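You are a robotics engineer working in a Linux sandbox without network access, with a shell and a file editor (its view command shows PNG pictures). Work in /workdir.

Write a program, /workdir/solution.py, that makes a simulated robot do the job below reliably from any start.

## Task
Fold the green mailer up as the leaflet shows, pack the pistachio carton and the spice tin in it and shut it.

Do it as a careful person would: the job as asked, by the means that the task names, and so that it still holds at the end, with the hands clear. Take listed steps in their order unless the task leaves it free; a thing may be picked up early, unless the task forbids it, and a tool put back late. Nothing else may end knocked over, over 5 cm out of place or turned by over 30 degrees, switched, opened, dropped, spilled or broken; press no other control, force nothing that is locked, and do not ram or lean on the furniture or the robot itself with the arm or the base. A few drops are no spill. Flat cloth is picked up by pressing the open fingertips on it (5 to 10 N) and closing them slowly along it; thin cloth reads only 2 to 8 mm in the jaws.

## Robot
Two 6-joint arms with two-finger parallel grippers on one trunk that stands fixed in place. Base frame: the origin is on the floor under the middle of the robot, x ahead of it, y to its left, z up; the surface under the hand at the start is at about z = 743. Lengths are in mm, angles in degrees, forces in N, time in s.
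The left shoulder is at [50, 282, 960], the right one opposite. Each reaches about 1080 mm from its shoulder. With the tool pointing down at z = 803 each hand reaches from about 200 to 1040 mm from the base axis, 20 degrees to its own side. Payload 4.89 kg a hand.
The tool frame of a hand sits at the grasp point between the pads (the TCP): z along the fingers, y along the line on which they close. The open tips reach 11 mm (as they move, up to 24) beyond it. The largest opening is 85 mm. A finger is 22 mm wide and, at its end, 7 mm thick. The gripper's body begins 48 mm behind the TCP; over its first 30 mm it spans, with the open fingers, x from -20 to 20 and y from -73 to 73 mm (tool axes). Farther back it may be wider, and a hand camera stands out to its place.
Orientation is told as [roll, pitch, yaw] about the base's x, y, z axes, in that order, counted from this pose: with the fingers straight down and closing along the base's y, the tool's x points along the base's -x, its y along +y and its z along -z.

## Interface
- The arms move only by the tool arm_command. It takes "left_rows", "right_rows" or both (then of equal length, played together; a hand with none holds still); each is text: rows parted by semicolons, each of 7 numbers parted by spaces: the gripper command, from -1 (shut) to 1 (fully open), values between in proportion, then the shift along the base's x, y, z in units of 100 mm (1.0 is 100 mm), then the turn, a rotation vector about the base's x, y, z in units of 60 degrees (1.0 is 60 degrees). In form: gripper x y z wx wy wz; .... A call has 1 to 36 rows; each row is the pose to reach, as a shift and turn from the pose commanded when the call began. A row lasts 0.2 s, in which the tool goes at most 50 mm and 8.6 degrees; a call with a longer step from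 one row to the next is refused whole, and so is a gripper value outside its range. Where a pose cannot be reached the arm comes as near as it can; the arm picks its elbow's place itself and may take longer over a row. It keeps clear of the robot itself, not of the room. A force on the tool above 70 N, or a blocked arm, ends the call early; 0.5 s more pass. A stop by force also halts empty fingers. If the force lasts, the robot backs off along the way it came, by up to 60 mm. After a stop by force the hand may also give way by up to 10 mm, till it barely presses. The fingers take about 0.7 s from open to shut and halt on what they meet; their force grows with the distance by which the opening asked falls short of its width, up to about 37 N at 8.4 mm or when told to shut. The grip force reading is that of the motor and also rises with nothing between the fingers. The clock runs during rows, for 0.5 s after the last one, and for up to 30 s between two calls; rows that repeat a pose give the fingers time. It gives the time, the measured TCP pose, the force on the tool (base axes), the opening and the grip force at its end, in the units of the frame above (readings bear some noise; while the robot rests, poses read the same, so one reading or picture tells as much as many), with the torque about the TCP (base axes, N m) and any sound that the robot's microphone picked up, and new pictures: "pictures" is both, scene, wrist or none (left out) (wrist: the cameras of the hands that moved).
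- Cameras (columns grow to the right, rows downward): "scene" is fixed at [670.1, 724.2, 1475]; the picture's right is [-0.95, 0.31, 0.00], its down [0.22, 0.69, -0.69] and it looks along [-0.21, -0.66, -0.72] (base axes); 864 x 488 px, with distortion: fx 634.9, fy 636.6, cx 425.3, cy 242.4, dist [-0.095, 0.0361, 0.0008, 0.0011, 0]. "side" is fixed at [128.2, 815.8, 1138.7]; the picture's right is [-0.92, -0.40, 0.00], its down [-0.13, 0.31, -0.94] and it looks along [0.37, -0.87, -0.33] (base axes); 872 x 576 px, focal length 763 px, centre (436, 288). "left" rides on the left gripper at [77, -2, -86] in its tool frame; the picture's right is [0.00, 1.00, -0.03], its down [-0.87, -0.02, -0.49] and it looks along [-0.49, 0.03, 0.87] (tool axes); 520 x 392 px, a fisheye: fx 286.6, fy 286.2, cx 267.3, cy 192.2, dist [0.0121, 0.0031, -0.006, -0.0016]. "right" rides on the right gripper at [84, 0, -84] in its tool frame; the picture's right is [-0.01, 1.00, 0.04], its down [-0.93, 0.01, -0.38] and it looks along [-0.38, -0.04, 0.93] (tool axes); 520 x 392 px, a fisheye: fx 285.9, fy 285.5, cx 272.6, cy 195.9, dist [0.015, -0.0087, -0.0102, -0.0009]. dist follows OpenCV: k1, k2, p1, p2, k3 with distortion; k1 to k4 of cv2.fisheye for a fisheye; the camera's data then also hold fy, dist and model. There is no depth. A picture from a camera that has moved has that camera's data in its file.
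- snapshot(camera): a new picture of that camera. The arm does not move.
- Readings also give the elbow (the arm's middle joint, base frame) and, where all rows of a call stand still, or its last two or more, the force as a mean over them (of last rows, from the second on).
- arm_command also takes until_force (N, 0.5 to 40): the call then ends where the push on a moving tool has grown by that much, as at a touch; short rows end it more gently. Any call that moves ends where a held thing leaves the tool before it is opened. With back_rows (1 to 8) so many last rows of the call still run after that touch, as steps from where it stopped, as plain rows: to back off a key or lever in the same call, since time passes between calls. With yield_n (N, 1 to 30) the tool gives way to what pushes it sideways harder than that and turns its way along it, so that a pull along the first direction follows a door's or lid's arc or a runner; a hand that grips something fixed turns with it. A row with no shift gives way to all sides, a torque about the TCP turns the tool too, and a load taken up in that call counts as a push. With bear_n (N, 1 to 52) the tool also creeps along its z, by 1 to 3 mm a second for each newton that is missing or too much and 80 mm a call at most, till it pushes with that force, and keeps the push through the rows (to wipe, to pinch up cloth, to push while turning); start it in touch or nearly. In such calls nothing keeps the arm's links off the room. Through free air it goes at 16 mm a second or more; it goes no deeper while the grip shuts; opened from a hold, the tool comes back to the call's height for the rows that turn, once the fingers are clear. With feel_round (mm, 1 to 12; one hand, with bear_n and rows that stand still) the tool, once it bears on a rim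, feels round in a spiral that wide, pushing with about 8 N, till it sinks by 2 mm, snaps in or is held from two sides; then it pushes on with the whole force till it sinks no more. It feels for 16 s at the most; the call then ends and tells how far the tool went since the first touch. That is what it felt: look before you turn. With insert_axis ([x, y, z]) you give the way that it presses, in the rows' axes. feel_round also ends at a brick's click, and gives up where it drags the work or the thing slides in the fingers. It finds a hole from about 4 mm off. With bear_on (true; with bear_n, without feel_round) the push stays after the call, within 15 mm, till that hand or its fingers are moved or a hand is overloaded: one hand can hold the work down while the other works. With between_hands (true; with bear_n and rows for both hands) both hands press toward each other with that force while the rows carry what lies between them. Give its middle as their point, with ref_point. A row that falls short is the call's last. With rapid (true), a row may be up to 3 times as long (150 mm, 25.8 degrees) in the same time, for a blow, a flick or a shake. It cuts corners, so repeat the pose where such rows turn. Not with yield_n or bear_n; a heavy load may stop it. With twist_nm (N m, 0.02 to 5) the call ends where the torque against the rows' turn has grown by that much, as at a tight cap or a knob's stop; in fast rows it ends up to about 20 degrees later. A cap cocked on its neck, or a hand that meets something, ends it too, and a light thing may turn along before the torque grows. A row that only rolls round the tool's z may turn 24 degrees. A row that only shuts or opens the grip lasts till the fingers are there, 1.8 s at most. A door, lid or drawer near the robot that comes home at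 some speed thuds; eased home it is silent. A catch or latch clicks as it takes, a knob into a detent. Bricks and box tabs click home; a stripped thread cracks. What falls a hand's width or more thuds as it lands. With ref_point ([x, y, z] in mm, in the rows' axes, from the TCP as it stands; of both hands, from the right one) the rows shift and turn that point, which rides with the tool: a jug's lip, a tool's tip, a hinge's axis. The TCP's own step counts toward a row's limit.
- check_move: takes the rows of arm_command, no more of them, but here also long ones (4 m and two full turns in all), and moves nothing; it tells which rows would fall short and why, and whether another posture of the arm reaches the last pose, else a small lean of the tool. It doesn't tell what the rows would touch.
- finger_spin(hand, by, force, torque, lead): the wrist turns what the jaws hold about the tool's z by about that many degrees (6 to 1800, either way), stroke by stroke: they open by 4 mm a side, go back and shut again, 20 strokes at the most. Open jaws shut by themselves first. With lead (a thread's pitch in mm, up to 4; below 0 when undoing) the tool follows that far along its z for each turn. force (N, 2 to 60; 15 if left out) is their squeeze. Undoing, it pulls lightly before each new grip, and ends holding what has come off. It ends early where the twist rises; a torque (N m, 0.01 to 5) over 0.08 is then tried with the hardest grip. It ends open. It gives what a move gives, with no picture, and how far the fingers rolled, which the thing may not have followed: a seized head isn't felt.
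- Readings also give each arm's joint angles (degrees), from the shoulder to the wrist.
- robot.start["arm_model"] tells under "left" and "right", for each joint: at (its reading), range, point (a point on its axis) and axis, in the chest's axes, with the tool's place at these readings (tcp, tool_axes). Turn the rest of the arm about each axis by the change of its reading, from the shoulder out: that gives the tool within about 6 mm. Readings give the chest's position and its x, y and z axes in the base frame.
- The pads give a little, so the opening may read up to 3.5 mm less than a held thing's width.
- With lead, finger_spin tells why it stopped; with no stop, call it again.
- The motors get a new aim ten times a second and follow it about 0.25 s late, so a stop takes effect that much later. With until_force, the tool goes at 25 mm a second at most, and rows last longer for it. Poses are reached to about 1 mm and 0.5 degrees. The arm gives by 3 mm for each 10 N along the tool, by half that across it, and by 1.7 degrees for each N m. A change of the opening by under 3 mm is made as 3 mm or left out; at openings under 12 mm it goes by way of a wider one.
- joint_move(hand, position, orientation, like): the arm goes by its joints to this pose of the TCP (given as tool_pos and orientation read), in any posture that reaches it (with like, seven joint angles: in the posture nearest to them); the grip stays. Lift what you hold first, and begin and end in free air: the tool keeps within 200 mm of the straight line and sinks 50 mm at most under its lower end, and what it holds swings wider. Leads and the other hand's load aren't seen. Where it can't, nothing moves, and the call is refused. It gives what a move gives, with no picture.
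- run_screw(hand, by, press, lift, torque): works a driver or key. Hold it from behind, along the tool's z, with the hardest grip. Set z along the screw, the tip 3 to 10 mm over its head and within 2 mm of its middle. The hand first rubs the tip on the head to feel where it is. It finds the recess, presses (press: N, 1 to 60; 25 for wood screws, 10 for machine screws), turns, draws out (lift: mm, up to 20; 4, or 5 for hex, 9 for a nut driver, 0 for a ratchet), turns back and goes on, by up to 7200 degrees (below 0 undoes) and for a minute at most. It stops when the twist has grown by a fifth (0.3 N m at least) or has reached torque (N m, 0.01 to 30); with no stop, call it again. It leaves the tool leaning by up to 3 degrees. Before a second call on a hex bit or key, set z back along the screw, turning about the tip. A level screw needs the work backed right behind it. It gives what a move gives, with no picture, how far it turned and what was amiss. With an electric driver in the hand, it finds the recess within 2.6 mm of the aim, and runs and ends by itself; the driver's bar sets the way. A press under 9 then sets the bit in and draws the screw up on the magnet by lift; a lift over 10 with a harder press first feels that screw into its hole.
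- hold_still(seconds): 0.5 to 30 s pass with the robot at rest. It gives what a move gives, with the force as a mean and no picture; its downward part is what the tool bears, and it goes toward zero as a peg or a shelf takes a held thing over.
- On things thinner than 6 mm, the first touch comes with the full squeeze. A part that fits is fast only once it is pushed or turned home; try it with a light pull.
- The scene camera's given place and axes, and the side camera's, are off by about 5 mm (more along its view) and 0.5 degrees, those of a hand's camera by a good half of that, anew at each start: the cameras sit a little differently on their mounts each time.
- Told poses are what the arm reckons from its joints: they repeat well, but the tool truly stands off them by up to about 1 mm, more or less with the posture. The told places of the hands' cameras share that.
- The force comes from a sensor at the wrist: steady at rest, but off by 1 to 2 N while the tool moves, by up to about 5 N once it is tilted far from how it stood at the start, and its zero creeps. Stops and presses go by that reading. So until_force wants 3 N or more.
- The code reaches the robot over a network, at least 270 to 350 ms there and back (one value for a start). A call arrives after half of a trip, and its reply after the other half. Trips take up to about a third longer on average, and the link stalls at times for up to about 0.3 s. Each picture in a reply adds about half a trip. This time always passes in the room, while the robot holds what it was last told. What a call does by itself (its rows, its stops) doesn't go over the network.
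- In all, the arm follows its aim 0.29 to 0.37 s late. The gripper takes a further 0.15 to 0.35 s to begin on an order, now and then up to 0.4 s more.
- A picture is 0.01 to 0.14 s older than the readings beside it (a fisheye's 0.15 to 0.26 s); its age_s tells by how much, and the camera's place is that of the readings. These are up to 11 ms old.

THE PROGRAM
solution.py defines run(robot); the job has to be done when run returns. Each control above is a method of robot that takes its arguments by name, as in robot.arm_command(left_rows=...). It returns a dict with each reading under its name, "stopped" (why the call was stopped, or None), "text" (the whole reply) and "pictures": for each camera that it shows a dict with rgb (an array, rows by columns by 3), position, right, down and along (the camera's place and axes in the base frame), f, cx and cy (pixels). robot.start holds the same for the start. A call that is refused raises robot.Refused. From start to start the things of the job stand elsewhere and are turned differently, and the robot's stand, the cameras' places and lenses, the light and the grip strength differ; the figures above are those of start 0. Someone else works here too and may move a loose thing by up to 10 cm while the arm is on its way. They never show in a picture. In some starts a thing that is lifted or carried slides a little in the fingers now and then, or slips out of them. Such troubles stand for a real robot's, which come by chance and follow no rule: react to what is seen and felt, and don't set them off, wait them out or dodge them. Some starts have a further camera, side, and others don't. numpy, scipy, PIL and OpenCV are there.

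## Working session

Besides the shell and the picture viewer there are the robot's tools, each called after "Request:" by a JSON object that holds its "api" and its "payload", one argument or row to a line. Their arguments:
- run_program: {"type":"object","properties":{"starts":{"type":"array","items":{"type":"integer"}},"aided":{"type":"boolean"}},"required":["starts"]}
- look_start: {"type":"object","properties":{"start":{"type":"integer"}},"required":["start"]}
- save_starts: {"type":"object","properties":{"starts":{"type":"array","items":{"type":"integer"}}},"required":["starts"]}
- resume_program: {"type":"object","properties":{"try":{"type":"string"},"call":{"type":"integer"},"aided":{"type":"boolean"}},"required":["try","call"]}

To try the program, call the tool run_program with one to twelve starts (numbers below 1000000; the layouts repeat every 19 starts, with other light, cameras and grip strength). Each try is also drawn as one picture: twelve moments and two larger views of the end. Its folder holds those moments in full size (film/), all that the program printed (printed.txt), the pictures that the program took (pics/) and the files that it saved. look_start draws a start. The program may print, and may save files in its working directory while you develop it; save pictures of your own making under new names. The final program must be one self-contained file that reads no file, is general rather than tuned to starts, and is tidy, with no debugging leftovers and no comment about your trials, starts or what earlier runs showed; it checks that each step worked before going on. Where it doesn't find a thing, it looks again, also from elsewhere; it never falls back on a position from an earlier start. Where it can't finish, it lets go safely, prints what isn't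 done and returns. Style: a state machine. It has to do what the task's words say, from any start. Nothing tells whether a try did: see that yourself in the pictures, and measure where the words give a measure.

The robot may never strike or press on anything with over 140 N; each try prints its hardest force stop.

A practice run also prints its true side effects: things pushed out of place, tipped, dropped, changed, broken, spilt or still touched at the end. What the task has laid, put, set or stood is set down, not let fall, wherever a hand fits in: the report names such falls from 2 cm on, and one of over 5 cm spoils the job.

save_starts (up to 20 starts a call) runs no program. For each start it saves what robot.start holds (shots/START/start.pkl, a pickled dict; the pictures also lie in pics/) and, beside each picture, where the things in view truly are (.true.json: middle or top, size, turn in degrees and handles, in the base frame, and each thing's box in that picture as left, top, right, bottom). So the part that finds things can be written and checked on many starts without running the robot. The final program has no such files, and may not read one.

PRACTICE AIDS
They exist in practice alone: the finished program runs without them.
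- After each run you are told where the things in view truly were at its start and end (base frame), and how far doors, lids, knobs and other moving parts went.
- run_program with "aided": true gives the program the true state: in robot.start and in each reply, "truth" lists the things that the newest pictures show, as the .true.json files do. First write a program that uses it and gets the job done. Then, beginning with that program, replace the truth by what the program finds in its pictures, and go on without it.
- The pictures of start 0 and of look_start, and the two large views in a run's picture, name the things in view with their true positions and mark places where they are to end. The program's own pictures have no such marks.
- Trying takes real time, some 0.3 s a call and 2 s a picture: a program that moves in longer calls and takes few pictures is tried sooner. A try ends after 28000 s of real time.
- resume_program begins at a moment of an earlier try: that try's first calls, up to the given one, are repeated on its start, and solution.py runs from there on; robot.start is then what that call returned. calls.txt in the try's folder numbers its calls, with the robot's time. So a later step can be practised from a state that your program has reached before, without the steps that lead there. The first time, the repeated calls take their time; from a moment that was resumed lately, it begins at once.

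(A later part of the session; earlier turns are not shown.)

```bash
cd /workdir && cat src/f_states.py
```

```text
# ---------------------------------------------------------------------------------------------
# The job, as a state machine
# ---------------------------------------------------------------------------------------------

FROM_EDGE, FARTHEST_FROM_EDGE = 152.0, 285.0
FROM_SHOULDER, FROM_ROBOT = 460.0, 600.0
TRIES = 4


class Job:
    """Each state does one step, looks at the result and returns the next state."""

    def __init__(self, robot):
        self.robot = robot
        self.arms = Arms(robot)
        self.hands = Hands(self.arms)
        self.eyes = Eyes()
        self.shape = self.eyes.shape
        self.views = []
        self.expected = {}
        self.table = self.workplace = None
        self.widths = {}
        self.tin = None
        self.tries = {}
        self.attempt = 0

    def run(self, state=None):
        state = state or self.find_mailer
        while state:
            name = state.__name__.replace("_", " ")
            self.attempt = self.tries[name] = self.tries.get(name, -1) + 1
            if self.attempt == TRIES:
                print("Not done: '%s' and the steps after it." % name)
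                return
            try:
                state = state()
            except (Failed, self.robot.Refused) as trouble:
                print("%s: %s" % (name, trouble))
                self.recover()
        print("The mailer is folded, packed and shut.")

    def recover(self):
        for _ in range(2):
            try:
                self.hands.let_go()
                if self.workplace:
                    self.look()
                return
            except (Failed, self.robot.Refused) as trouble:
                print("letting go: %s" % trouble)

    # Looking -----------------------------------------------------------------------------------

    def view(self, hand=None):
        camera = NAME.get(hand, "scene")
        picture = self.robot.snapshot(camera=camera)["pictures"][camera]
        return View(camera, picture, self.arms.tool(hand) if hand else None)

    def expect(self, angles):
        """Notes which creases the next handwork moves, and about where it leaves them."""
        self.expected = angles

    def look(self):
        """Parks the hands and finds the mailer's place and the angles of its creases anew."""
        eyes, shape = self.eyes, self.shape
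        before = shape | self.expected
        for reach, where in ((16, PARK), (130, PARK + [0, -20, 60, -20, -4, -4, 0])):
            self.hands.park(where)
            self.views = [self.view(hand) for hand in NAME]
            shape.update(before)
            match = eyes.follow(self.views, self.expected, reach)
            self.looked(match)
            if match > 0.8:
                self.arms.frame = frame_of(shape)
                return
        shape.update(before)
        raise Failed("the mailer is not seen as expected")

    def require(self, condition, trouble):
        if not condition:
            raise Failed(trouble)

    def find_on_table(self, item):
        """Looks for the carton or the tin in the last views, then from farther out."""
        area = (self.table, (-560, 520), (20, 400))
        place = None if self.attempt > 1 else self.eyes.find_item(self.views, item, *area)
        for where in (pose(290, 20, 230, back=-5, grip=85), pose(220, 40, 280, camera=-165, grip=85)):
            if place is None:
                self.hands.park(where)
                place = self.eyes.find_item([self.view(hand) for hand in NAME], item, *area)
                self.hands.park()
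        return place

    def fetch(self, item, place):
        """Picks the carton or the tin up, after a last look from close above it. Returns the hand."""
        arms = self.arms
        hand = RIGHT if arms.frame.from_base(place.origin)[0] > 0 else LEFT
        for _ in range(3):
            arms.move(hand, shifted(self.hands.on_item(hand, item, place), z=HOVER, grip=85))
            arms.settle(hand)
            before, place = place, self.eyes.find_item([self.view(hand)], item, place, (-190, 190), (-190, 190))
            self.found(item, place)
            self.require(place, "the %s is not under the hand" % item)
            if np.linalg.norm(place.origin - before.origin) < 25:
                break
        self.widths[item] = self.hands.pick_up(hand, self.hands.on_item(hand, item, place))
        return hand

    # Making ready ------------------------------------------------------------------------------

    def find_mailer(self):
        arms, eyes = self.arms, self.eyes
        middle = np.mean([self.robot.start[name + "_tool_pos"][1] for name in NAME.values()])
        arms.frame = Frame([540 + 30 * self.attempt, middle, NOMINAL_TABLE], -90)
        self.hands.park(pose(200, -20, 300 + 30 * self.attempt, back=-12, grip=85))
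        views = [self.view(LEFT), self.view(RIGHT), self.view()]
        eyes.mounts.clear()
        self.require(eyes.find_blank(views) > 0.5 and eyes.calibrate(views, 8) > 0.7, "the blank is not in sight")
        arms.frame = frame_of(self.shape)
        self.shape["z"] = np.mean([self.hands.feel_height(hand) for hand in NAME])
        for where in (pose(160, 20, 190, camera=-165, grip=85), pose(130, 10, 170, camera=-5, out=8, grip=85), PARK):
            self.hands.park(where)
            views += [self.view(hand) for hand in NAME]
        self.views = [view for view in views if view.tool]
        match = eyes.calibrate(views, 0.05)
        self.looked(match)
        self.require(match > 0.85, "the views of the blank disagree")
        arms.frame = frame_of(self.shape)
        edge = eyes.find_table_edge(views)
        self.require(edge, "the table's front edge is not in sight")
        log("edge", edge.yaw, edge.from_base(arms.frame.origin)[1].round(), round(eyes.edge_score, 2))
        self.workplace = edge.moved(y=FROM_EDGE)
        for hand, name in NAME.items():
            shoulder = self.robot.start["arm_model"][name]["point"][0][:2]
            while np.linalg.norm(self.workplace.origin[:2] - shoulder) < FROM_SHOULDER:
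                self.workplace = self.workplace.moved(x=-10 * hand)
        self.table = self.workplace.moved(y=-FROM_EDGE)
        return self.square_blank

    def make_room(self):
        """Sets the carton and the tin aside where the mailer or the fingers would run into them."""
        outline = np.vstack([*EDGES.values(), [(-252, 0, 0), (252, 0, 0)]])
        start, end = self.arms.frame, self.workplace
        swept = np.vstack([Frame(origin, yaw).to_base(outline)[:, :2] for yaw in steps(start.yaw, end.yaw, 5)
                           for origin in np.linspace(start.origin, end.origin, 4)])
        for item, radius in ((CARTON, 54), (TIN, 31)):
            place = self.find_on_table(item)
            self.require(place, "the %s is not in sight" % item)
            if np.linalg.norm(swept - place.origin[:2], axis=1).min() < radius + 6:
                hand = self.fetch(item, place)
                aside = self.table.moved(hand * (280 + radius), FROM_EDGE + 25, 90)
                self.hands.set_down(hand, self.hands.on_item(hand, item, aside), 14)
                self.look()

    def bring_to_workplace(self):
        def in_place():
            x, y, _ = self.workplace.from_base(self.arms.frame.origin)
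            return abs(x) < 15 and -7 < y < 15 and abs(self.shape["yaw"] - self.workplace.yaw) < 5

        self.expect({})
        self.make_room()
        for _ in range(3):
            if in_place():
                return
            self.hands.slide(touching([125, 0, CARD], -Z, camera=-30, out=8), self.workplace)
            self.shape.update(x=self.workplace.origin[0], y=self.workplace.origin[1], yaw=self.workplace.yaw)
            self.look()
        self.require(in_place(), "the mailer did not follow the hands")

    def square_blank(self):
        """Lays the blank square to the table's front edge, its lid away from the robot."""
        self.bring_to_workplace()
        return self.crease_walls

    def move_away(self):
        """With its lid off the table, the mailer can go to where the wrists have more room."""
        place = self.table.moved(y=np.clip(FROM_ROBOT - self.table.origin[0], FROM_EDGE, FARTHEST_FROM_EDGE))
        self.workplace = Frame(place.origin, np.clip(place.yaw, -92, -76))
        self.bring_to_workplace()
        return self.fold_ears

    # Folding -----------------------------------------------------------------------------------

    def crease_walls(self):
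        self.expect({"back": 18, "floor": 0, "front": 30, "lid": 0})
        hand = RIGHT if self.shape["yaw"] > -75 else LEFT
        if self.shape["back"] + self.shape["floor"] < 12:
            self.hands.crease_back_wall(hand)
        if self.shape["front"] < 10:
            self.hands.crease_front_wall(hand)
        self.look()
        self.require(self.shape["back"] + self.shape["floor"] >= 12, "the back wall is not creased")
        self.require(self.shape["front"] >= 10, "the front wall is not creased")
        return self.fold_walls

    def fold_walls(self):
        self.expect({"back": 70, "floor": 0, "front": 70, "lid": 0})
        if self.shape["back"] < 35:
            self.hands.hold_floor(RIGHT, camera=0)
            self.hands.fold_back_wall(LEFT, 8, 90, 40)
        self.hands.hold_side_panel(RIGHT, 28)
        self.hands.fold_front_wall(LEFT, 22, 148)
        self.hands.fold_back_wall(LEFT, 22, 143, 65)
        self.look()
        self.require(min(self.shape["back"], self.shape["front"]) > 50, "a wall has sprung back")
        return self.move_away

    def fold_ears(self):
        ears = [name for name in CREASES if name.endswith("ear")]
        self.expect({"back": 75, "front": 75} | dict.fromkeys(ears, 72))
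        for hand in NAME:
            self.hands.hold_side_panel(-hand, 28)
            self.hands.fold_ears(hand, 146)
        self.hands.lift(LEFT)
        self.hands.fold_front_wall(LEFT, 40, 88)
        self.hands.fold_back_wall(LEFT, 45, 95, 65)
        self.look()
        self.require(min(self.shape[name] for name in ears) > 45, "an ear has sprung back")
        return self.raise_left_side

    def raise_side(self, hand):
        outer, top, inner = (NAME[hand] + " " + panel for panel in ("outer", "top", "inner"))
        self.expect({"back": self.shape["back"], outer: 40, inner: 28})
        self.hands.hold_floor(-hand)
        if self.shape[top] + self.shape[inner] > 15 or self.hands.crease_side(hand):
            self.hands.bend_side(hand, (0, 22), (0, 60), (78, 56), (30, 26))
        self.look()
        self.require(self.shape[outer] > 22, "the outer wall did not rise")

    def tuck_side(self, hand, first):
        hands, side = self.hands, NAME[hand]
        outer, top, inner = (side + " " + panel for panel in ("outer", "top", "inner"))
        tabs = 2 if first else 4
        self.expect({name: self.shape[name] for name in ("back", "right outer", outer, top, inner)})
        if self.arms.clicks < tabs:
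            hands.hold_floor(-hand, camera=-55 if first else 0)
            if self.shape[top] + self.shape[inner] < 70:
                if not first:
                    hands.push_ears_in(hand)
                hands.roll_side(hand, np.clip(self.shape[outer], 28, 45))
            hands.stand_side(hand)
            if first:
                hands.square_walls(-hand)
            hands.crease_rim(hand)
            self.expect(self.expected | {outer: 50, top: 35, inner: 60})
            hands.tuck_inner_wall(hand, first, tabs)
        self.require(self.arms.clicks >= tabs, "the tabs did not click home")
        self.eyes.fix(dict.fromkeys([outer, top, inner, side + " front ear", side + " back ear"], 90))
        self.eyes.fix({"front": 87} if first else {"front": 89, "back": 89})
        self.expect({"back": 86, "right outer": 27} if first else {})
        self.look()

    def raise_left_side(self):
        self.raise_side(LEFT)
        return self.raise_right_side

    def raise_right_side(self):
        self.raise_side(RIGHT)
        return self.tuck_left_side

    def tuck_left_side(self):
        self.tuck_side(LEFT, first=True)
        return self.tuck_right_side

    def tuck_right_side(self):
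        self.tuck_side(RIGHT, first=False)
        return self.pack_tin

    # Packing and shutting ----------------------------------------------------------------------

    def find_in_box(self, item, hand):
        """Looks into the box from above. Returns the item's x and y in it, or None."""
        self.arms.move(hand, pose(5, -12, 135, grip=85))
        self.arms.settle(hand)
        frame = self.arms.frame
        place = self.eyes.find_item([self.view(hand)], item, frame, (-62, 62), (-32, 32), ITEM_HEIGHT + CARD)
        self.found(item, place)
        self.look()
        return place and self.arms.frame.from_base(place.origin)[:2].tolist()

    def pack(self, item, spot_for):
        place, hand = self.find_on_table(item), LEFT
        if place:
            hand = self.fetch(item, place)
            self.hands.set_down(hand, spot_for(hand), 88)
        place = self.find_in_box(item, hand)
        self.require(place, "the %s is not seen in the box" % item)
        return place

    def pack_tin(self):
        self.expect({})
        self.tin = self.pack(TIN, lambda hand: TIN_SPOT)
        return self.push_tin_aside

    def push_tin_aside(self):
        x, y = self.tin
        hand = RIGHT if x > 0 else LEFT
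        far_enough = 13 + self.widths[TIN] / 2
        if abs(x) < far_enough:
            self.hands.push_tin_aside(hand, abs(x), y, self.widths[TIN])
            self.tin = self.find_in_box(TIN, hand) or self.tin
        self.require(abs(self.tin[0]) >= far_enough, "the tin leaves no room for the carton")
        return self.pack_carton

    def pack_carton(self):
        self.pack(CARTON, lambda hand: shifted(CARTON_SPOT, x=-17 * hand * np.sign(self.tin[0])))
        return self.crease_flap

    def crease_flap(self):
        self.expect({"lid": 4, "flap": 30})
        self.hands.hold_rim(RIGHT)
        self.hands.crease_flap(LEFT)
        self.look()
        self.require(self.shape["flap"] > 18, "the flap is not creased")
        return self.shut_lid

    def shut_lid(self):
        self.expect({"lid": 90, "flap": 90, "left wing": 90, "right wing": 90})
        self.hands.tuck_wings()
        self.hands.shut_lid(RIGHT if self.shape["y"] < -120 else LEFT)
        self.look()
        self.require(self.shape["lid"] > 85, "the lid stands open")
        return None


def run(robot):
    Job(robot).run()
```

```bash
cd /workdir && cat src/a_head.py src/b_model.py src/c_arms.py
```

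```text
"""Folds the green mailer, packs the pistachio carton and the spice tin in it and shuts it."""
import re

import cv2
import numpy as np
from scipy.spatial.transform import Rotation

X, Y, Z = np.eye(3)
DOWN = np.diag([-1.0, 1.0, -1.0])
RIGHT, LEFT = 1, -1
NAME = {RIGHT: "right", LEFT: "left"}
CARTON, TIN = "pistachio carton", "spice tin"


class Failed(Exception):
    """A step did not work."""


def turn(axis, degrees):
    return Rotation.from_rotvec(np.asarray(axis, float) * degrees, degrees=True).as_matrix()


def turn_vector(matrix):
    return Rotation.from_matrix(matrix).as_rotvec(degrees=True)


def unit(degrees):
    return np.array([np.cos(np.radians(degrees)), np.sin(np.radians(degrees))])


def wrap(degrees, period=360.0):
    return (degrees + period / 2) % period - period / 2


def steps(first, last, size):
    return np.linspace(first, last, max(2, int(np.ceil(abs(last - first) / size)) + 1))


class Frame:
    """A frame on the table top, turned by yaw about the base's z."""

    def __init__(self, origin, yaw):
        self.origin = np.array(origin, float)
        self.yaw = float(yaw)
        self.axes = turn(Z, yaw)

    def to_base(self, points):
        return np.asarray(points, float) @ self.axes.T + self.origin

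    def from_base(self, points):
        return (np.asarray(points, float) - self.origin) @ self.axes

    def moved(self, x=0.0, y=0.0, yaw=0.0, z=0.0):
        return Frame(self.to_base([x, y, z]), self.yaw + yaw)


# ---------------------------------------------------------------------------------------------
# The mailer. Its frame lies on the table under the middle of its floor, with y toward the lid.
# ---------------------------------------------------------------------------------------------

HALF_LENGTH, HALF_DEPTH, WALL, LID = 93.2, 56.5, 61.0, 109.4
CARD, MID = 3.0, 1.5


def rectangle(x0, x1, y0, y1):
    return [(x0, y0), (x1, y0), (x1, y1), (x0, y1)]


def cut_pattern():
    """For each panel of the flat blank: its parent, a point on its crease, that crease's axis, its outline."""
    flap = [(77.5, 227), (77.5, 263), (75, 273), (68, 280.5), (58, 283)]
    ear = np.array([(90, 59.5), (140, 59.5), (142, 62), (142, 100), (118, 113), (90, 115)])
    wing = [(82, 121), (92, 123), (104, 129), (118, 142), (128, 156), (135, 168), (135, 202), (82, 221)]
    panels = {
        "floor": (None, (0, 56.5), -X, rectangle(-93.2, 93.2, -56.5, 56.5)),
        "front": ("floor", (0, -56.5), -X, rectangle(-90, 90, -117, -56.5)),
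        "back": ("floor", (0, 56.5), X, rectangle(-90, 90, 56.5, 117.6)),
        "lid": ("back", (0, 117.6), X, rectangle(-82, 82, 117.6, 227)),
        "flap": ("lid", (0, 227), X, flap + [(-x, y) for x, y in flap[::-1]]),
    }
    for side, name in NAME.items():
        for panel, parent, x, outline in (
                ("front ear", "front", 90, ear * [1, -1]),
                ("back ear", "back", 90, ear),
                ("wing", "lid", 82, wing),
                ("outer", "floor", 93.2, rectangle(93.2, 154.3, -58, 58)),
                ("top", name + " outer", 154.3, rectangle(154.3, 161.1, -54, 54)),
                ("inner", name + " top", 161.1, [(161.1, -54), (221, -51), (221, 51), (161.1, 54)])):
            panels[name + " " + panel] = (parent, (side * x, 0), -side * Y, np.array(outline) * [side, 1])
    return panels


def along_outline(outline, spacing):
    corners = np.array(outline, float)
    points = []
    for a, b in zip(corners, np.roll(corners, -1, axis=0)):
        count = max(1, round(np.linalg.norm(b - a) / spacing))
        points += [a + (b - a) * (index + 0.5) / count for index in range(count)]
    return points


def at_heights(points, *heights):
    return np.array([(*point, height) for height in heights for point in points])


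PANELS = cut_pattern()
CREASES = list(PANELS)[1:]
CORNERS = {name: at_heights(panel[3], 0, CARD) for name, panel in PANELS.items()}
EDGES = {name: at_heights(along_outline(panel[3], 5), 0, CARD) for name, panel in PANELS.items()}


def frame_of(shape):
    """A shape holds the mailer's x, y, z and yaw and the angle of each panel.

    The angles of the floor and the back wall count from the table, since the blank can tip back.
    """
    return Frame([shape["x"], shape["y"], shape["z"]], shape["yaw"])


def panel_places(shape):
    """For each panel, the axes and shift that take its points from the flat blank to the base frame."""
    frame = frame_of(shape)
    places = {}
    angles = shape | {"back": shape["back"] + shape["floor"]}
    bends = turn([PANELS[name][2] * angles[name] for name in PANELS], 1)
    for name, bend in zip(PANELS, bends):
        axes, shift = places.get(PANELS[name][0], (frame.axes, frame.origin))
        hinge = np.array([*PANELS[name][1], MID])
        places[name] = (axes @ bend, axes @ (hinge - bend @ hinge) + shift)
    return places


def placed(places, points):
    return [points[name] @ axes.T + shift for name, (axes, shift) in places.items()]


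# ---------------------------------------------------------------------------------------------
# The arms
# ---------------------------------------------------------------------------------------------

PAD_HALF_WIDTH, PAD_THICKNESS = 10.5, 6.3
FINGER_CORNERS = np.array([[PAD_HALF_WIDTH, PAD_THICKNESS, 0], [7.5, 12.5, -7]])
GIVE_DOWN, GIVE_ACROSS = 0.32, 0.37  # mm for each newton at the fingertips


def pose(x, y, z, camera=-90.0, out=0.0, back=0.0, grip=0.0):
    """A hand's pose in a frame on the table; for the left hand, x and all angles are mirrored.

    x, y, z is the point between the fingertips, camera the bearing of the hand's camera, out and
    back how far the wrist leans toward +x and +y, and grip the opening.
    """
    return np.array([x, y, z, camera, out, back, grip], float)


def shifted(start, x=0.0, y=0.0, z=0.0, grip=None):
    result = start + [x, y, z, 0, 0, 0, 0]
    if grip is not None:
        result[6] = grip
    return result


def tool_axes(camera, out, back):
    return turn([-back, out, 0], 1) @ turn(Z, camera + 180) @ DOWN


def tool_angles(axes):
    wrist = -axes[:, 2]
    aside = np.hypot(wrist[0], wrist[1]) + 1e-9
    out, back = wrist[:2] / aside * np.degrees(np.arctan2(aside, wrist[2]))
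    upright = turn([back, -out, 0], 1) @ axes
    return wrap(np.degrees(np.arctan2(upright[1, 0], upright[0, 0])) + 70) - 70, out, back


def tip_reach(grip):
    """How far the fingertips stand beyond the TCP; the fingers swing on 57.5 mm links."""
    return np.sqrt(57.5 ** 2 - (grip / 2 - 5.7) ** 2) - 33.0


def touching(point, normal, camera=-90.0, out=0.0, back=0.0):
    """The pose in which the shut fingertips, beside the point, just touch a plane.

    The normal points from the fingers into the plane.
    """
    normal = np.asarray(normal, float)
    x, y, z = normal @ tool_axes(camera, out, back)
    return pose(*(point - normal * max(FINGER_CORNERS @ [abs(x), abs(y), z])), camera, out, back)


class Arms:
    """Moves both hands along paths of poses given in self.frame."""

    def __init__(self, robot):
        self.robot = robot
        self.reading = robot.start
        self.frame = Frame([0, 0, 0], -90)
        self.clicks = 0
        self.aim = {}
        for hand in NAME:
            self.aim[hand] = (*self.tool(hand), min(85.0, self.opening(hand)))

    def tool(self, hand):
        angles = self.reading[NAME[hand] + "_orientation"]
        axes = Rotation.from_euler("xyz", angles, degrees=True).as_matrix() @ DOWN
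        return np.array(self.reading[NAME[hand] + "_tool_pos"], float), axes

    def opening(self, hand):
        return self.reading[NAME[hand] + "_grip_width"]

    def force(self, hand):
        return np.array(self.reading[NAME[hand] + "_wrist_force"]) @ self.frame.axes * [hand, 1, 1]

    def to_tool(self, hand, where, frame=None):
        frame = frame or self.frame
        axes = frame.axes @ np.diag([hand, 1, 1]) @ tool_axes(*where[3:6]) @ np.diag([1, hand, 1])
        tip = frame.to_base(where[:3] * [hand, 1, 1])
        return tip - axes[:, 2] * tip_reach(where[6]), axes, where[6]

    def to_pose(self, hand, position, axes, grip):
        tip = self.frame.from_base(position + axes[:, 2] * tip_reach(grip)) * [hand, 1, 1]
        axes = np.diag([hand, 1, 1]) @ self.frame.axes.T @ axes @ np.diag([1, hand, 1])
        return pose(*tip, *tool_angles(axes), grip)

    def at(self, hand):
        """Where the hand is."""
        return self.to_pose(hand, *self.tool(hand), self.opening(hand))

    def sent(self, hand):
        """Where the hand was told to be."""
        return self.to_pose(hand, *self.aim[hand])

    def settle(self, *hands):
        """Takes the measured poses of hands in free air as their commanded ones."""
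        self.reading = self.robot.hold_still(seconds=0.5)
        for hand in hands:
            self.aim[hand] = (*self.tool(hand), self.aim[hand][2])

    def reaches(self, hand, *path):
        path = [(self.sent(hand) + path[0]) / 2, *path]
        rows = "; ".join(self.row_text(hand, self.to_tool(hand, where)) for where in path)
        return "fall short" not in self.robot.check_move(**{NAME[hand] + "_rows": rows})["text"]

    def swing(self, hand, where):
        """Goes to a pose by the joints, where the straight way is barred."""
        position, axes, _ = self.to_tool(hand, where)
        angles = Rotation.from_matrix(axes @ DOWN).as_euler("xyz", degrees=True)
        self.robot.joint_move(hand=NAME[hand], position=position.tolist(), orientation=angles.tolist())
        self.settle(hand)

    def move(self, hand, *path, **options):
        return self.move_both({hand: path}, **options)

    def move_both(self, paths, speed=200.0, carrying=False, leeway=8.0, **options):
        """Runs the hands' paths together, pose by pose. Returns whether until_force ended them."""
        rows, stuck = self.sample(paths, speed), 0
        while rows and stuck < 16:
            part = [{hand: self.to_tool(hand, where) for hand, where in row.items()} for row in rows[:24]]
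            texts = {NAME[hand] + "_rows": "; ".join(self.row_text(hand, row[hand]) for row in part)
                     for hand in part[0]}
            self.reading = self.robot.arm_command(**texts, **options)
            self.clicks += self.reading["text"].count("click")
            stopped = self.reading["stopped"] or ""
            short = re.search(r"out of reach.*?rows? (\d+)", self.reading["text"])
            ended = re.search(r"row (\d+)", stopped) or short
            done = min(int(ended[1]), len(part)) if ended else len(part)
            self.aim.update(part[done - 1])
            rest = {hand: [row[hand] for row in rows[done - bool(stopped):]] for hand in part[0]}
            if stopped:
                # A stop takes the push off the resting hand too, so its pose is given again.
                rest = {hand: [self.sent(hand)] for hand in NAME} | rest
            for hand in rest if stopped or short else ():
                self.aim[hand] = (*self.tool(hand), self.aim[hand][2])
            if "as much as was asked" in stopped:
                return True
            if stopped and (carrying or "left the tool" not in stopped):
                raise Failed(stopped)
            if short and any(abs(self.sent(hand) - where)[:3].max() > (12 if where[2] < 80 else 60)
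                             for hand, where in rows[done - 1].items()):
                break
            rows, stuck = self.sample(rest, speed), stuck + bool(ended)
        if max(abs(self.sent(hand) - path[-1])[:3].max() for hand, path in paths.items()) > leeway:
            raise Failed("a hand does not reach its place")
        return False

    def sample(self, paths, speed):
        rows = []
        here = {hand: self.sent(hand) for hand in paths}
        for index in range(max(len(path) for path in paths.values())):
            there = {hand: path[min(index, len(path) - 1)] for hand, path in paths.items()}
            count = 1.0
            for hand in paths:
                change = there[hand] - here[hand]
                pace = min(speed, 90.0) if there[hand][2] < 50 else speed
                count = max(count, np.linalg.norm(change[:3]) / (0.2 * pace),
                            (abs(change[3]) + np.linalg.norm(change[4:6])) / 8.3,
                            abs(change[6]) / (0.2 * min(speed, 100.0)))
            count = int(np.ceil(count - 1e-6))
            rows += [{hand: here[hand] + share * (there[hand] - here[hand]) for hand in paths}
                     for share in np.arange(1, count + 1) / count]
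            here = there
        return rows

    def row_text(self, hand, target):
        position, axes, grip = target
        shift = (position - self.aim[hand][0]) / 100
        twist = turn_vector(axes @ self.aim[hand][1].T) / 60
        return " ".join("%.5f" % value for value in (np.clip(grip / 42.5 - 1, -1, 1), *shift, *twist))
```

```bash
cd /workdir && cat src/e_job.py
```

```text
# ---------------------------------------------------------------------------------------------
# The handwork
# ---------------------------------------------------------------------------------------------

AJAR = 44.0  # the lid's tilt at which its wings are inside the box
SLIP = 1.25  # the fingers' way for each unit by which they slide the card
HOVER = 125.0  # the height from which a hand looks at what it is to pick up
PARK = pose(185, -60, 255, camera=-22, out=23, back=-9, grip=85)
ON_RIM = pose(97, -18, 63.5, camera=0, out=25)
TIN_SPOT, CARTON_SPOT = pose(12, 16, 8.5, back=-18), pose(0, -17, 6.5)


class Hands:
    """The handwork, in the mailer's frame."""

    def __init__(self, arms):
        self.arms = arms

    # Holding and prying ------------------------------------------------------------------------

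    def park(self, where=PARK):
        """Draws both hands back along their fingers and takes them to where they see the mailer."""
        arms = self.arms
        facing = Frame(arms.frame.origin, np.clip(arms.frame.yaw, -105, -60))
        paths = {}
        for hand in NAME:
            here, there = arms.sent(hand), arms.to_pose(hand, *arms.to_tool(hand, where, facing))
            wrist = -tool_axes(*here[3:6])[:, 2]
            clear = shifted(here, *(wrist * np.clip(120 - here[2], 0, 100)))
            paths[hand] = [clear, shifted(there, grip=here[6]), there]
        arms.move_both(paths, leeway=60)
        arms.settle(*NAME)

    def let_go(self):
        """Frees whatever the jaws hold, then parks."""
        arms = self.arms
        for hand in NAME:
            if arms.opening(hand) > arms.sent(hand)[6] + 1:
                arms.move(hand, *[shifted(arms.sent(hand), grip=min(85, arms.opening(hand) + 12))] * 4, speed=40)
        try:
            self.park()
        except Failed:
            for hand in NAME:
                self.lift(hand, 120)
                arms.swing(hand, PARK)
            self.park()

    def feel_height(self, hand):
        """The table's height, felt through the blank."""
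        arms = self.arms
        arms.move(hand, pose(125, 0, 60, camera=-30), pose(125, 0, 16, camera=-30))
        if not arms.move(hand, pose(125, 0, -14, camera=-30), speed=10, until_force=4):
            raise Failed("no table under the hand")
        height = arms.frame.origin[2] + arms.at(hand)[2] - CARD
        arms.move(hand, pose(125, 0, 60, camera=-30))
        arms.settle(*NAME)
        return height

    def slide(self, spot, target):
        """Both hands press on the mailer at that spot and slide it to the target frame."""
        arms, start = self.arms, self.arms.frame
        arms.move_both(dict.fromkeys(NAME, [shifted(spot, x=20, y=-10, z=60), shifted(spot, z=8)]))
        for hand in NAME:
            self.hold(hand, spot, 10)
        frames = [Frame(start.origin + min(SLIP, 1.6 * share) * (target.origin - start.origin),
                        start.yaw + share * (target.yaw - start.yaw)) for share in np.linspace(0.1, SLIP, 10)]
        arms.move_both({hand: [arms.to_pose(hand, *arms.to_tool(hand, arms.sent(hand), frame)) for frame in frames]
                        for hand in NAME}, speed=50)
        arms.frame = frames[-1]
        arms.move_both(dict.fromkeys(NAME, [shifted(spot, z=8)]), speed=30)

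    def lift(self, hand, height=90):
        here = self.arms.sent(hand)
        if here[2] < height:
            grip = min(85, 1.25 * here[6])
            self.arms.move(hand, shifted(here, z=min(20, height - here[2])), shifted(here, z=height - here[2], grip=grip))

    def hold(self, hand, spot, force):
        """Presses the fingertips on the card with that force; the hand stands just above the spot."""
        arms = self.arms
        free = np.clip(arms.force(hand)[2], -4, 4)
        lean = spot[4:6]
        skew = -0.11 * np.sin(np.radians(2 * lean))
        target = shifted(spot, *(skew * force), -GIVE_DOWN * force)
        arms.move(hand, spot, target, speed=30)
        for _ in range(3):
            missing = force - (arms.force(hand)[2] - free)
            if abs(missing) < 0.2 * force:
                return
            target = shifted(target, z=-np.clip(GIVE_DOWN * missing, -5, 5))
            arms.move(hand, target, speed=30)
        raise Failed("the hand does not bear on the card")

    def pry(self, hand, hinge, outward, length, angle, first_push, push):
        """Lifts a flat panel by pushing at its free edge while the finger follows it upward."""
        arms = self.arms
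        outward = np.asarray(outward, float)
        finger = PAD_THICKNESS if outward[1] else PAD_HALF_WIDTH

        def on_edge(radius, degrees, level):
            c, s = unit(degrees)
            point = np.append(hinge + outward * (radius * c + MID * s + finger),
                              level + radius * s + MID * (1 - c))
            return pose(*point, camera=0)

        arms.move(hand, on_edge(length + 9, 0, 80), on_edge(length + 9, 0, 8))
        free = arms.force(hand)
        arms.move(hand, on_edge(length + 7, 0, -2.5), speed=25)
        level = arms.at(hand)[2] - 0.7
        radius = length - 1.5
        for _ in range(6):
            arms.move(hand, on_edge(radius, 0, level), speed=20)
            missing = first_push - (arms.force(hand) - free)[:2] @ outward
            if missing < 1.5:
                break
            radius -= min(2.2, GIVE_ACROSS * missing)
        else:
            return False
        radius += GIVE_ACROSS * (first_push - missing)

        def lifting(degrees):
            force = np.interp(degrees, [0, 6, 18, 40], [first_push, push, push + 3, push])
            return on_edge(radius - GIVE_ACROSS * force, degrees, level)

        for a0, a1 in ((2, 4), (6, 8), (10, 14), (16, 22), (24, 32)):
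            arms.move(hand, *map(lifting, steps(a0, a1, 2)), speed=25)
        if (arms.force(hand) - free) @ [*outward * unit(32)[0], unit(32)[1]] < 3.5:
            return False
        arms.move(hand, *map(lifting, steps(36, angle, 4)), speed=50)
        path = [on_edge(radius - GIVE_ACROSS * push * np.interp(a, [0.5 * angle, angle], [0.2, 1]), a, level)
                for a in steps(angle, 0.5 * angle, 6)]
        arms.move(hand, *path, on_edge(radius + 14, 0.4 * angle, level), speed=80)
        return True

    def hold_side_panel(self, hand, force=20, x=188):
        """Holds the blank by the side panel that lies flat on this hand's side."""
        spot = pose(x, 0, 5.5, camera=0, out=15, grip=56)
        self.lift(hand)
        self.arms.move(hand, shifted(spot, x=20, z=90), shifted(spot, z=8))
        self.hold(hand, spot, force)

    # The walls ---------------------------------------------------------------------------------

    def crease_back_wall(self, hand):
        """Holds the back wall flat and lifts the floor, which bends the crease between them."""
        arms, other = self.arms, -hand
        spot = touching([22, 84, 3], -Z, camera=0, out=30, back=5)
        arms.move(other, shifted(spot, z=100), shifted(spot, z=8))
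        self.hold(other, spot, 32)
        return self.pry(hand, np.array([-28, HALF_DEPTH]), -Y[:2], 173.5, 54, 9, 9)

    def crease_front_wall(self, hand):
        arms, other = self.arms, -hand
        spot = touching([22, 15, 3], -Z, camera=0, out=30, back=5)
        arms.move_both({other: [shifted(arms.sent(other), z=35)], hand: [shifted(arms.sent(hand), y=-25)]}, speed=60)
        arms.move(other, shifted(arms.sent(other), z=15), shifted(spot, y=8, z=40), shifted(spot, y=5, z=25))
        arms.move(other, shifted(spot, y=1, z=8), speed=40)
        self.hold(other, spot, 36)
        return self.pry(hand, np.array([-28, -HALF_DEPTH]), -Y[:2], 60.5, 64, 12, 14)

    def fold_front_wall(self, hand, first, angle):
        arms = self.arms

        def before(a):
            lean = np.interp(a, [90, 140], [15, 0])
            c, s = unit(a)
            steep = unit(max(a, 90 - lean))
            out, up = 60.5 * unit(a) + MID * np.array([s, -c]) - 17 * steep
            return touching(np.array([-28, -HALF_DEPTH - out, MID + up]), [0, *steep[::-1]], camera=0, back=-lean)

        start = before(first)
        arms.move(hand, shifted(start, y=-15, z=25), shifted(start, y=-10))
        arms.move(hand, start, speed=40)
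        arms.move(hand, *[before(a) for a in steps(first, angle, 8)], speed=60)
        arms.move(hand, *[before(a) for a in steps(angle, 55, 12)], speed=80)
        arms.move(hand, shifted(arms.sent(hand), y=-10, z=20), shifted(arms.sent(hand), y=-10, z=80))

    def fold_back_wall(self, hand, first, angle, last):
        arms = self.arms

        def behind(a):
            c, s = unit(a)
            radius = np.interp(a, [20, 140], [200, 212])
            x, out = np.interp(a, [8, 25], [58, 50]), np.interp(a, [110, 145], [57, 35])
            point = np.array([x, HALF_DEPTH + radius * c + MID * s, MID + radius * s - MID * c])
            return touching(point, [0, -s, c], out=out)

        start = behind(first)
        arms.move(hand, shifted(start, x=130, y=-60, z=150), shifted(start, x=70, z=100), shifted(start, x=50))
        arms.move(hand, start, speed=80)
        arms.move(hand, *[behind(a) for a in steps(first, angle, 6)], speed=110)
        arms.move(hand, *[behind(a) for a in steps(angle, last, 8)], speed=140)
        arms.move(hand, shifted(arms.sent(hand), x=130, z=30), pose(230, 0, 230, -60, 30))

    def fold_ears(self, hand, angle):
        arms = self.arms

        def outside(a, end, height):
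            """end is 1 for the back ear and -1 for the front ear."""
            c, s = unit(a)
            radius = np.interp(a, [30, 90], [41, 36])
            out = np.interp(a, [60, 130], [45, 0]) if end > 0 else np.interp(a, [45, 120], [20, 0])
            back = np.interp(a, [25, 70], [0, -24]) if end > 0 else 0
            y, z = [HALF_DEPTH, MID] + height * unit(80) + (radius * s - MID * c) * unit(170)
            return touching(np.array([90 + radius * c + MID * s, end * y, z]), [-s, -end * c, 0], out=out, back=back)

        self.lift(hand)
        for end in (1, -1):
            start = shifted(outside(0, end, 30), y=end * 26, z=-6)
            arms.move(hand, shifted(start, x=60, z=90), shifted(start, x=30, z=10), start)
            for a0, a1 in ((0, 45), (50, 90), (95, 130), (135, angle)):
                arms.move(hand, *[outside(a, end, 30 - a / 16) for a in steps(a0, a1, 12)], speed=60)
            arms.move(hand, *[outside(a, end, 14 + a / 20) for a in steps(angle, 65, 15)], speed=80)
            arms.move(hand, shifted(arms.sent(hand), x=20, z=3), shifted(arms.sent(hand), x=45, z=30))

    def hold_floor(self, hand, camera=-55):
        spot = touching([25, -4, CARD], -Z, camera=camera, out=18, back=-3.5)
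        self.arms.move(hand, shifted(spot, x=30, y=-25, z=130), shifted(spot, z=8))
        self.hold(hand, spot, 30)

    def crease_side(self, hand):
        return self.pry(hand, np.array([158.2, -4]), X[:2], 62.8, 68, 8, 10)

    def bend_side(self, hand, *corners):
        """Pushes on the inner wall through these pairs of the outer wall's angle and the bend above it."""
        arms = self.arms
        start = on_side(*corners[0], 46, y=-4)
        arms.move(hand, shifted(start, x=12, z=15), shifted(start, x=8))
        for first, last in zip(corners, corners[1:]):
            count = int(np.abs(np.subtract(last, first)).max() // 8) + 2
            arms.move(hand, *[on_side(*angles, 46, y=-4) for angles in np.linspace(first, last, count)], speed=70)

    def push_ears_in(self, hand):
        """Takes the ears off the outer wall, which they would wedge down."""
        start = pose(118, -4, 36, camera=0, grip=24)
        self.arms.move(hand, shifted(start, y=-15, z=70), shifted(start, z=20))
        self.arms.move(hand, start, *[shifted(start, x=-15, z=-8)] * 2, shifted(start, x=-8, z=15), speed=40)
        self.arms.move(hand, shifted(start, y=-15, z=85))

    def roll_side(self, hand, outer):
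        """Rolls the side over once, so that its inner wall stays bent."""
        self.arms.move(hand, shifted(on_side(outer, 26, 46, y=-4), x=20, z=60))
        self.bend_side(hand, (outer, 26), (outer, 60), (90, 60), (90, 102), (38, 40))

    def stand_side(self, hand):
        """Stands the outer wall up and ends with the fingertips flat on its top."""
        arms = self.arms
        if arms.sent(hand)[2] > 120:
            arms.move(hand, shifted(on_side(48, 55, 9), x=25, z=50))
        arms.move(hand, shifted(on_side(48, 55, 9), x=14), on_side(48, 55, 9), speed=60)
        arms.move(hand, *[on_side(a, 55 + (a - 48) / 3, 9) for a in steps(54, 87, 8)], speed=40)
        arms.move(hand, *[on_side(87, a, 9) for a in steps(76, 95, 8)], speed=30)

    def square_walls(self, hand):
        """Draws both walls upright by the top edges of the two ears on this hand's side."""
        arms = self.arms
        self.lift(hand, 85)
        arms.move(hand, pose(99, 0, 85, camera=0, grip=85), pose(99, 0, 68, camera=0, grip=85))
        arms.move(hand, *[pose(x, y, z, camera=0, back=-1, grip=grip) for grip, x, y, z in (
            (85, 99, 1, 61), (70, 96, 1, 57), (54, 92, 0, 52), (38, 88, 0, 47), (26, 86, -1, 44))], speed=25)
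        arms.move(hand, *[pose(87, -1, 48, camera=0, back=-1, grip=31)] * 2, speed=25)

    def crease_rim(self, hand):
        """Presses the top of the side wall half way over."""
        arms = self.arms
        top = on_side(90, 92, 9)
        free = min(arms.force(hand)[2], 2)
        arms.move(hand, top + [0, 0, -4, 0, -8, 0, 0], speed=20)
        level = arms.at(hand)[2]
        for depth in np.arange(7, 23, 1.5):
            arms.move(hand, top + [-(depth - 6) / 2.2, 0, -depth, 0, -8, 0, 0], speed=20)
            if arms.at(hand)[2] < max(level - 2.4, 67):
                break
        else:
            raise Failed("the rim of a side wall does not crease")
        if arms.force(hand)[2] - free < 4:
            raise Failed("the side wall does not stand")

    def tuck_inner_wall(self, hand, loose_ears, tabs):
        """The other hand swings the inner wall down, this one presses its tabs into the floor."""
        arms, other = self.arms, -hand

        def against(a, lift=0.0):
            c, s = unit(a)
            x, z = [-87, 66 + lift] + 50 * np.array([c, -s]) + MID * np.array([s, c])
            return touching(np.array([x, -8, z]), [-s, 0, -c], out=57)

        leaning = on_rim(40, 20)
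        for attempt, beyond in enumerate((100, 103, 105)):
            arms.move(hand, *[on_rim(out, 12) for out in (0, 10, 20, 30)], speed=30)
            if attempt and loose_ears:
                self.square_walls(other)
            arms.move(hand, leaning, speed=30)
            self.lift(other, 100)
            arms.move(other, pose(70, -20, 130, -45, 25), shifted(against(10), x=40, z=50), against(0))
            if attempt == 2 or arms.move(other, *map(against, steps(10, 70, 10)), speed=25, until_force=12):
                # A wall that leans in over the inner wall springs back once the ears are eased.
                arms.move(other, against(30), against(0), speed=60)
                arms.move(hand, shifted(leaning, x=7), shifted(leaning, x=7), shifted(leaning, x=2), speed=20)
                arms.move(other, *map(against, steps(10, 70, 10)), speed=40)
            arms.move(other, against(80, 1), against(90, 3.5), against(beyond, 4), speed=25)
            arms.move(hand, *[on_rim(out, 15) for out in (30, 20, 10)], on_rim(0, 25), speed=30)
            arms.move_both({hand: [on_rim(0, 58)], other: [against(beyond - 3, -2)]}, speed=15)
            arms.move(other, against(70), against(10), shifted(against(10), x=40, z=55), pose(70, -20, 140, -70, 30))
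            if arms.clicks >= tabs:
                break
        arms.move(hand, on_rim(0, -20), shifted(on_rim(0, 0), x=50, y=-15, z=25), speed=60)

    # The contents ------------------------------------------------------------------------------

    def on_item(self, hand, item, place):
        """The jaws on the tin or, off its middle, on the carton, in the best pose that the arm reaches."""
        frame = self.arms.frame
        x, y, _ = frame.from_base(place.origin) * [hand, 1, 1]
        if item == TIN:
            cameras = np.interp(x, [150, 260, 330], [-10, -90, -150]) + np.array([0, -45, -90, 45, 90])
            spots = [pose(x, y, 6, camera, *(18 * unit(camera))) for camera in cameras]
        else:
            first = wrap(hand * (place.yaw - frame.yaw) + 35, 180) - 35
            spots = [pose(*([x, y] + 20 * unit(camera)), 4, camera) for camera in (first, wrap(first + 250) - 70)]
        for spot in spots:
            if self.arms.reaches(hand, shifted(spot, z=HOVER), spot):
                return spot
        raise Failed("the %s is out of reach" % item)

    def pick_up(self, hand, spot):
        """Takes the carton or the tin with no more squeeze than it needs. Returns its width."""
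        arms = self.arms
        arms.move(hand, shifted(spot, z=60, grip=85), shifted(spot, z=25, grip=85))
        if arms.move(hand, shifted(spot, z=4, grip=85), speed=25, until_force=6):
            raise Failed("a finger came down on something")
        for grip in np.arange(62, 38, -3.1):
            arms.move(hand, *[shifted(spot, grip=grip)] * 3, speed=40)
            if arms.reading[NAME[hand] + "_gripper_force"] > 14:
                break
        else:
            raise Failed("the jaws are empty")
        arms.move(hand, shifted(spot, z=14, grip=grip), speed=60, carrying=True)
        return arms.opening(hand)

    def set_down(self, hand, spot, over):
        """Carries what the hand holds to the spot, the last stretch at that height, and lets go there."""
        arms = self.arms
        here = arms.sent(hand)
        spot = shifted(spot, grip=here[6])
        if here[0] > 220 > spot[0]:
            here = shifted(spot, x=220 - spot[0], y=-15, z=12)
        arms.move(hand, here, shifted(here, z=spot[2] + over - here[2]), shifted(spot, z=over), carrying=True)
        arms.move(hand, shifted(spot, z=9), speed=70, carrying=True)
        arms.move(hand, spot, speed=15, carrying=True, until_force=5)
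        loose = shifted(arms.sent(hand), grip=arms.opening(hand) + 9)
        arms.move(hand, *[loose] * 4, speed=40)
        arms.move(hand, shifted(loose, z=30), speed=50)

    def push_tin_aside(self, hand, x, y, width):
        start = pose(x - width / 2 - 16, np.clip(y, -16, 16), 10, back=np.interp(y, [-16, 16], [0, -18]))
        end = shifted(start, x=75 - width - PAD_THICKNESS - start[0])
        self.arms.move(hand, shifted(start, y=-25, z=110), shifted(start, y=-8, z=30))
        self.arms.move(hand, start, end, speed=50)
        self.arms.move(hand, shifted(end, x=-8), shifted(end, x=-8, y=-20, z=90))

    # The lid -----------------------------------------------------------------------------------

    def hold_rim(self, hand, force=22):
        self.arms.move(hand, shifted(ON_RIM, x=45, y=-15, z=50), shifted(ON_RIM, z=8))
        self.hold(hand, ON_RIM, force)

    def crease_flap(self, hand):
        """Takes the flap by its faces and bends it forward."""
        arms = self.arms

        def on_flap(angle, grip=0, radius=24):
            tilt = np.interp(angle, [0, 60], [4, -4])
            c, s = unit(angle)
            return pose(15, *on_lid(tilt, LID + radius * c, radius * s), camera=0, back=-tilt - angle, grip=grip)

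        arms.move(hand, shifted(on_flap(0, 60, 75), x=190, y=-20), on_flap(0, 60, 75))
        arms.move(hand, on_flap(0, 60), speed=80)
        arms.move(hand, *[on_flap(0)] * 3, speed=50)
        for a0, a1 in ((0, 30), (36, 68)):
            arms.move(hand, *map(on_flap, steps(a0, a1, 6)), speed=40)
        arms.move(hand, *map(on_flap, steps(62, 36, 8)), *[on_flap(36, 50)] * 3, speed=60)
        clear = on_flap(36, 50, 80)
        arms.move(hand, clear, shifted(clear, x=190))

    def tuck_wings(self):
        """Each hand takes a wing, turns it in and leads it inside the side wall."""
        arms = self.arms

        def both(path, **options):
            return arms.move_both({LEFT: path, RIGHT: path}, **options)

        both([shifted(on_wing(0, 4, 50, 50), x=40), on_wing(0, 4, 50, 50)])
        both([on_wing(0, 4, 50)], speed=80)
        both([on_wing(0, 4)] * 3, speed=50)
        for a0, a1 in ((0, 60), (65, 94)):
            both([on_wing(a, 4) for a in steps(a0, a1, 6)], speed=40)
        both([on_wing(94, a) for a in steps(4, AJAR, 5)] + [on_wing(89, AJAR)], speed=40)

    def leave_wing(self, hand):
        self.arms.move(hand, *[on_wing(89, AJAR, 16)] * 3, speed=40)
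        clear = on_wing(89, AJAR, 16, 38)
        self.arms.move(hand, clear, clear + [90, 0, 5, 0, 0, 16, 0], speed=80, leeway=25)

    def shut_lid(self, hand):
        """Takes lid and flap between the fingertips, leads the flap in and presses the lid down."""
        arms = self.arms

        def astride(tilt, angle):
            c, s = unit(angle)
            rear = on_lid(tilt, LID - 32, -MID)
            span = rear - on_lid(tilt, LID + 34 * c + MID * s, 34 * s - MID * c)
            grip, lean = np.linalg.norm(span), np.degrees(np.arctan2(span[1], span[0]))
            return pose(20, *(rear - grip / 2 * unit(lean)), camera=0, back=-lean, grip=grip)

        def on_top(tilt, lean, depth=0.0):
            y, z = on_lid(tilt, LID - 32, -MID) - 30 * unit(lean)
            return pose(20, y, z - depth, camera=0, back=-lean, grip=60)

        self.leave_wing(hand)
        start = astride(AJAR, 38)
        arms.move(hand, shifted(start, x=150, z=70), shifted(start, z=45))
        arms.move(hand, start, speed=50)
        self.leave_wing(-hand)
        arms.move(-hand, pose(170, -30, 120, camera=0, out=25))
        self.hold_rim(-hand)
        for tilt, angle in ((45, 55), (46, 72), (48, 94), (50, 116), (56, 122), (62, 120), (68, 110)):
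            arms.move(hand, astride(tilt, angle), speed=30)
        for tilt, lean, depth in ((70, 25, 0), (78, 12, 0), (84, 5, 0), (90, 0, 0), (90, -3, 4), (90, -3, 8)):
            arms.move(hand, on_top(tilt, lean, depth), speed=30)
        arms.move(hand, on_top(90, 0, -50), speed=50)


def on_wing(angle, tilt, grip=0.0, above=0.0):
    """The jaws on a wing that is turned in by angle."""
    axes = turn(X, tilt) @ turn(Z, -angle) @ turn(Y, 12) @ turn(Z, 180) @ DOWN
    c, s = unit(angle)
    tip = np.array([82 + 38 * c, *on_lid(tilt, 71, 38 * s)]) - above * axes[:, 2]
    return pose(*tip, *tool_angles(axes), grip)


def on_lid(tilt, along, inward):
    """y and z of a point that lies so far along the lid and inside it; tilt counts from upright."""
    return np.array([HALF_DEPTH + 1, WALL + MID]) + along * unit(90 + tilt) + inward * unit(180 + tilt)


def on_side(outer, bend, radius, y=-16):
    """The fingertips' inner corner on the outside of an inner wall, radius from its crease."""
    a = outer + bend
    lean = np.interp(a, [120, 165], [15, 0])
    c, s = unit(a)
    edge = [HALF_LENGTH, MID] + 61 * unit(outer) + 7 * unit(outer + 10) + 62 * unit(a) + MID * np.array([s, -c])
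    x, z = edge - (62 - radius) * unit(max(a, 90 - lean)) + PAD_HALF_WIDTH * unit(-lean)
    return pose(x, y, z, camera=0, out=lean)


def on_rim(out, force):
    """The fingertips rolled on the half-creased rim of a side wall to that lean."""
    x, z = np.array([86.5, 67]) - 1.5 * unit(-out)
    return pose(x - 0.11 * force * np.sin(np.radians(2 * out)), -16, z - GIVE_DOWN * force, camera=0, out=out)
```

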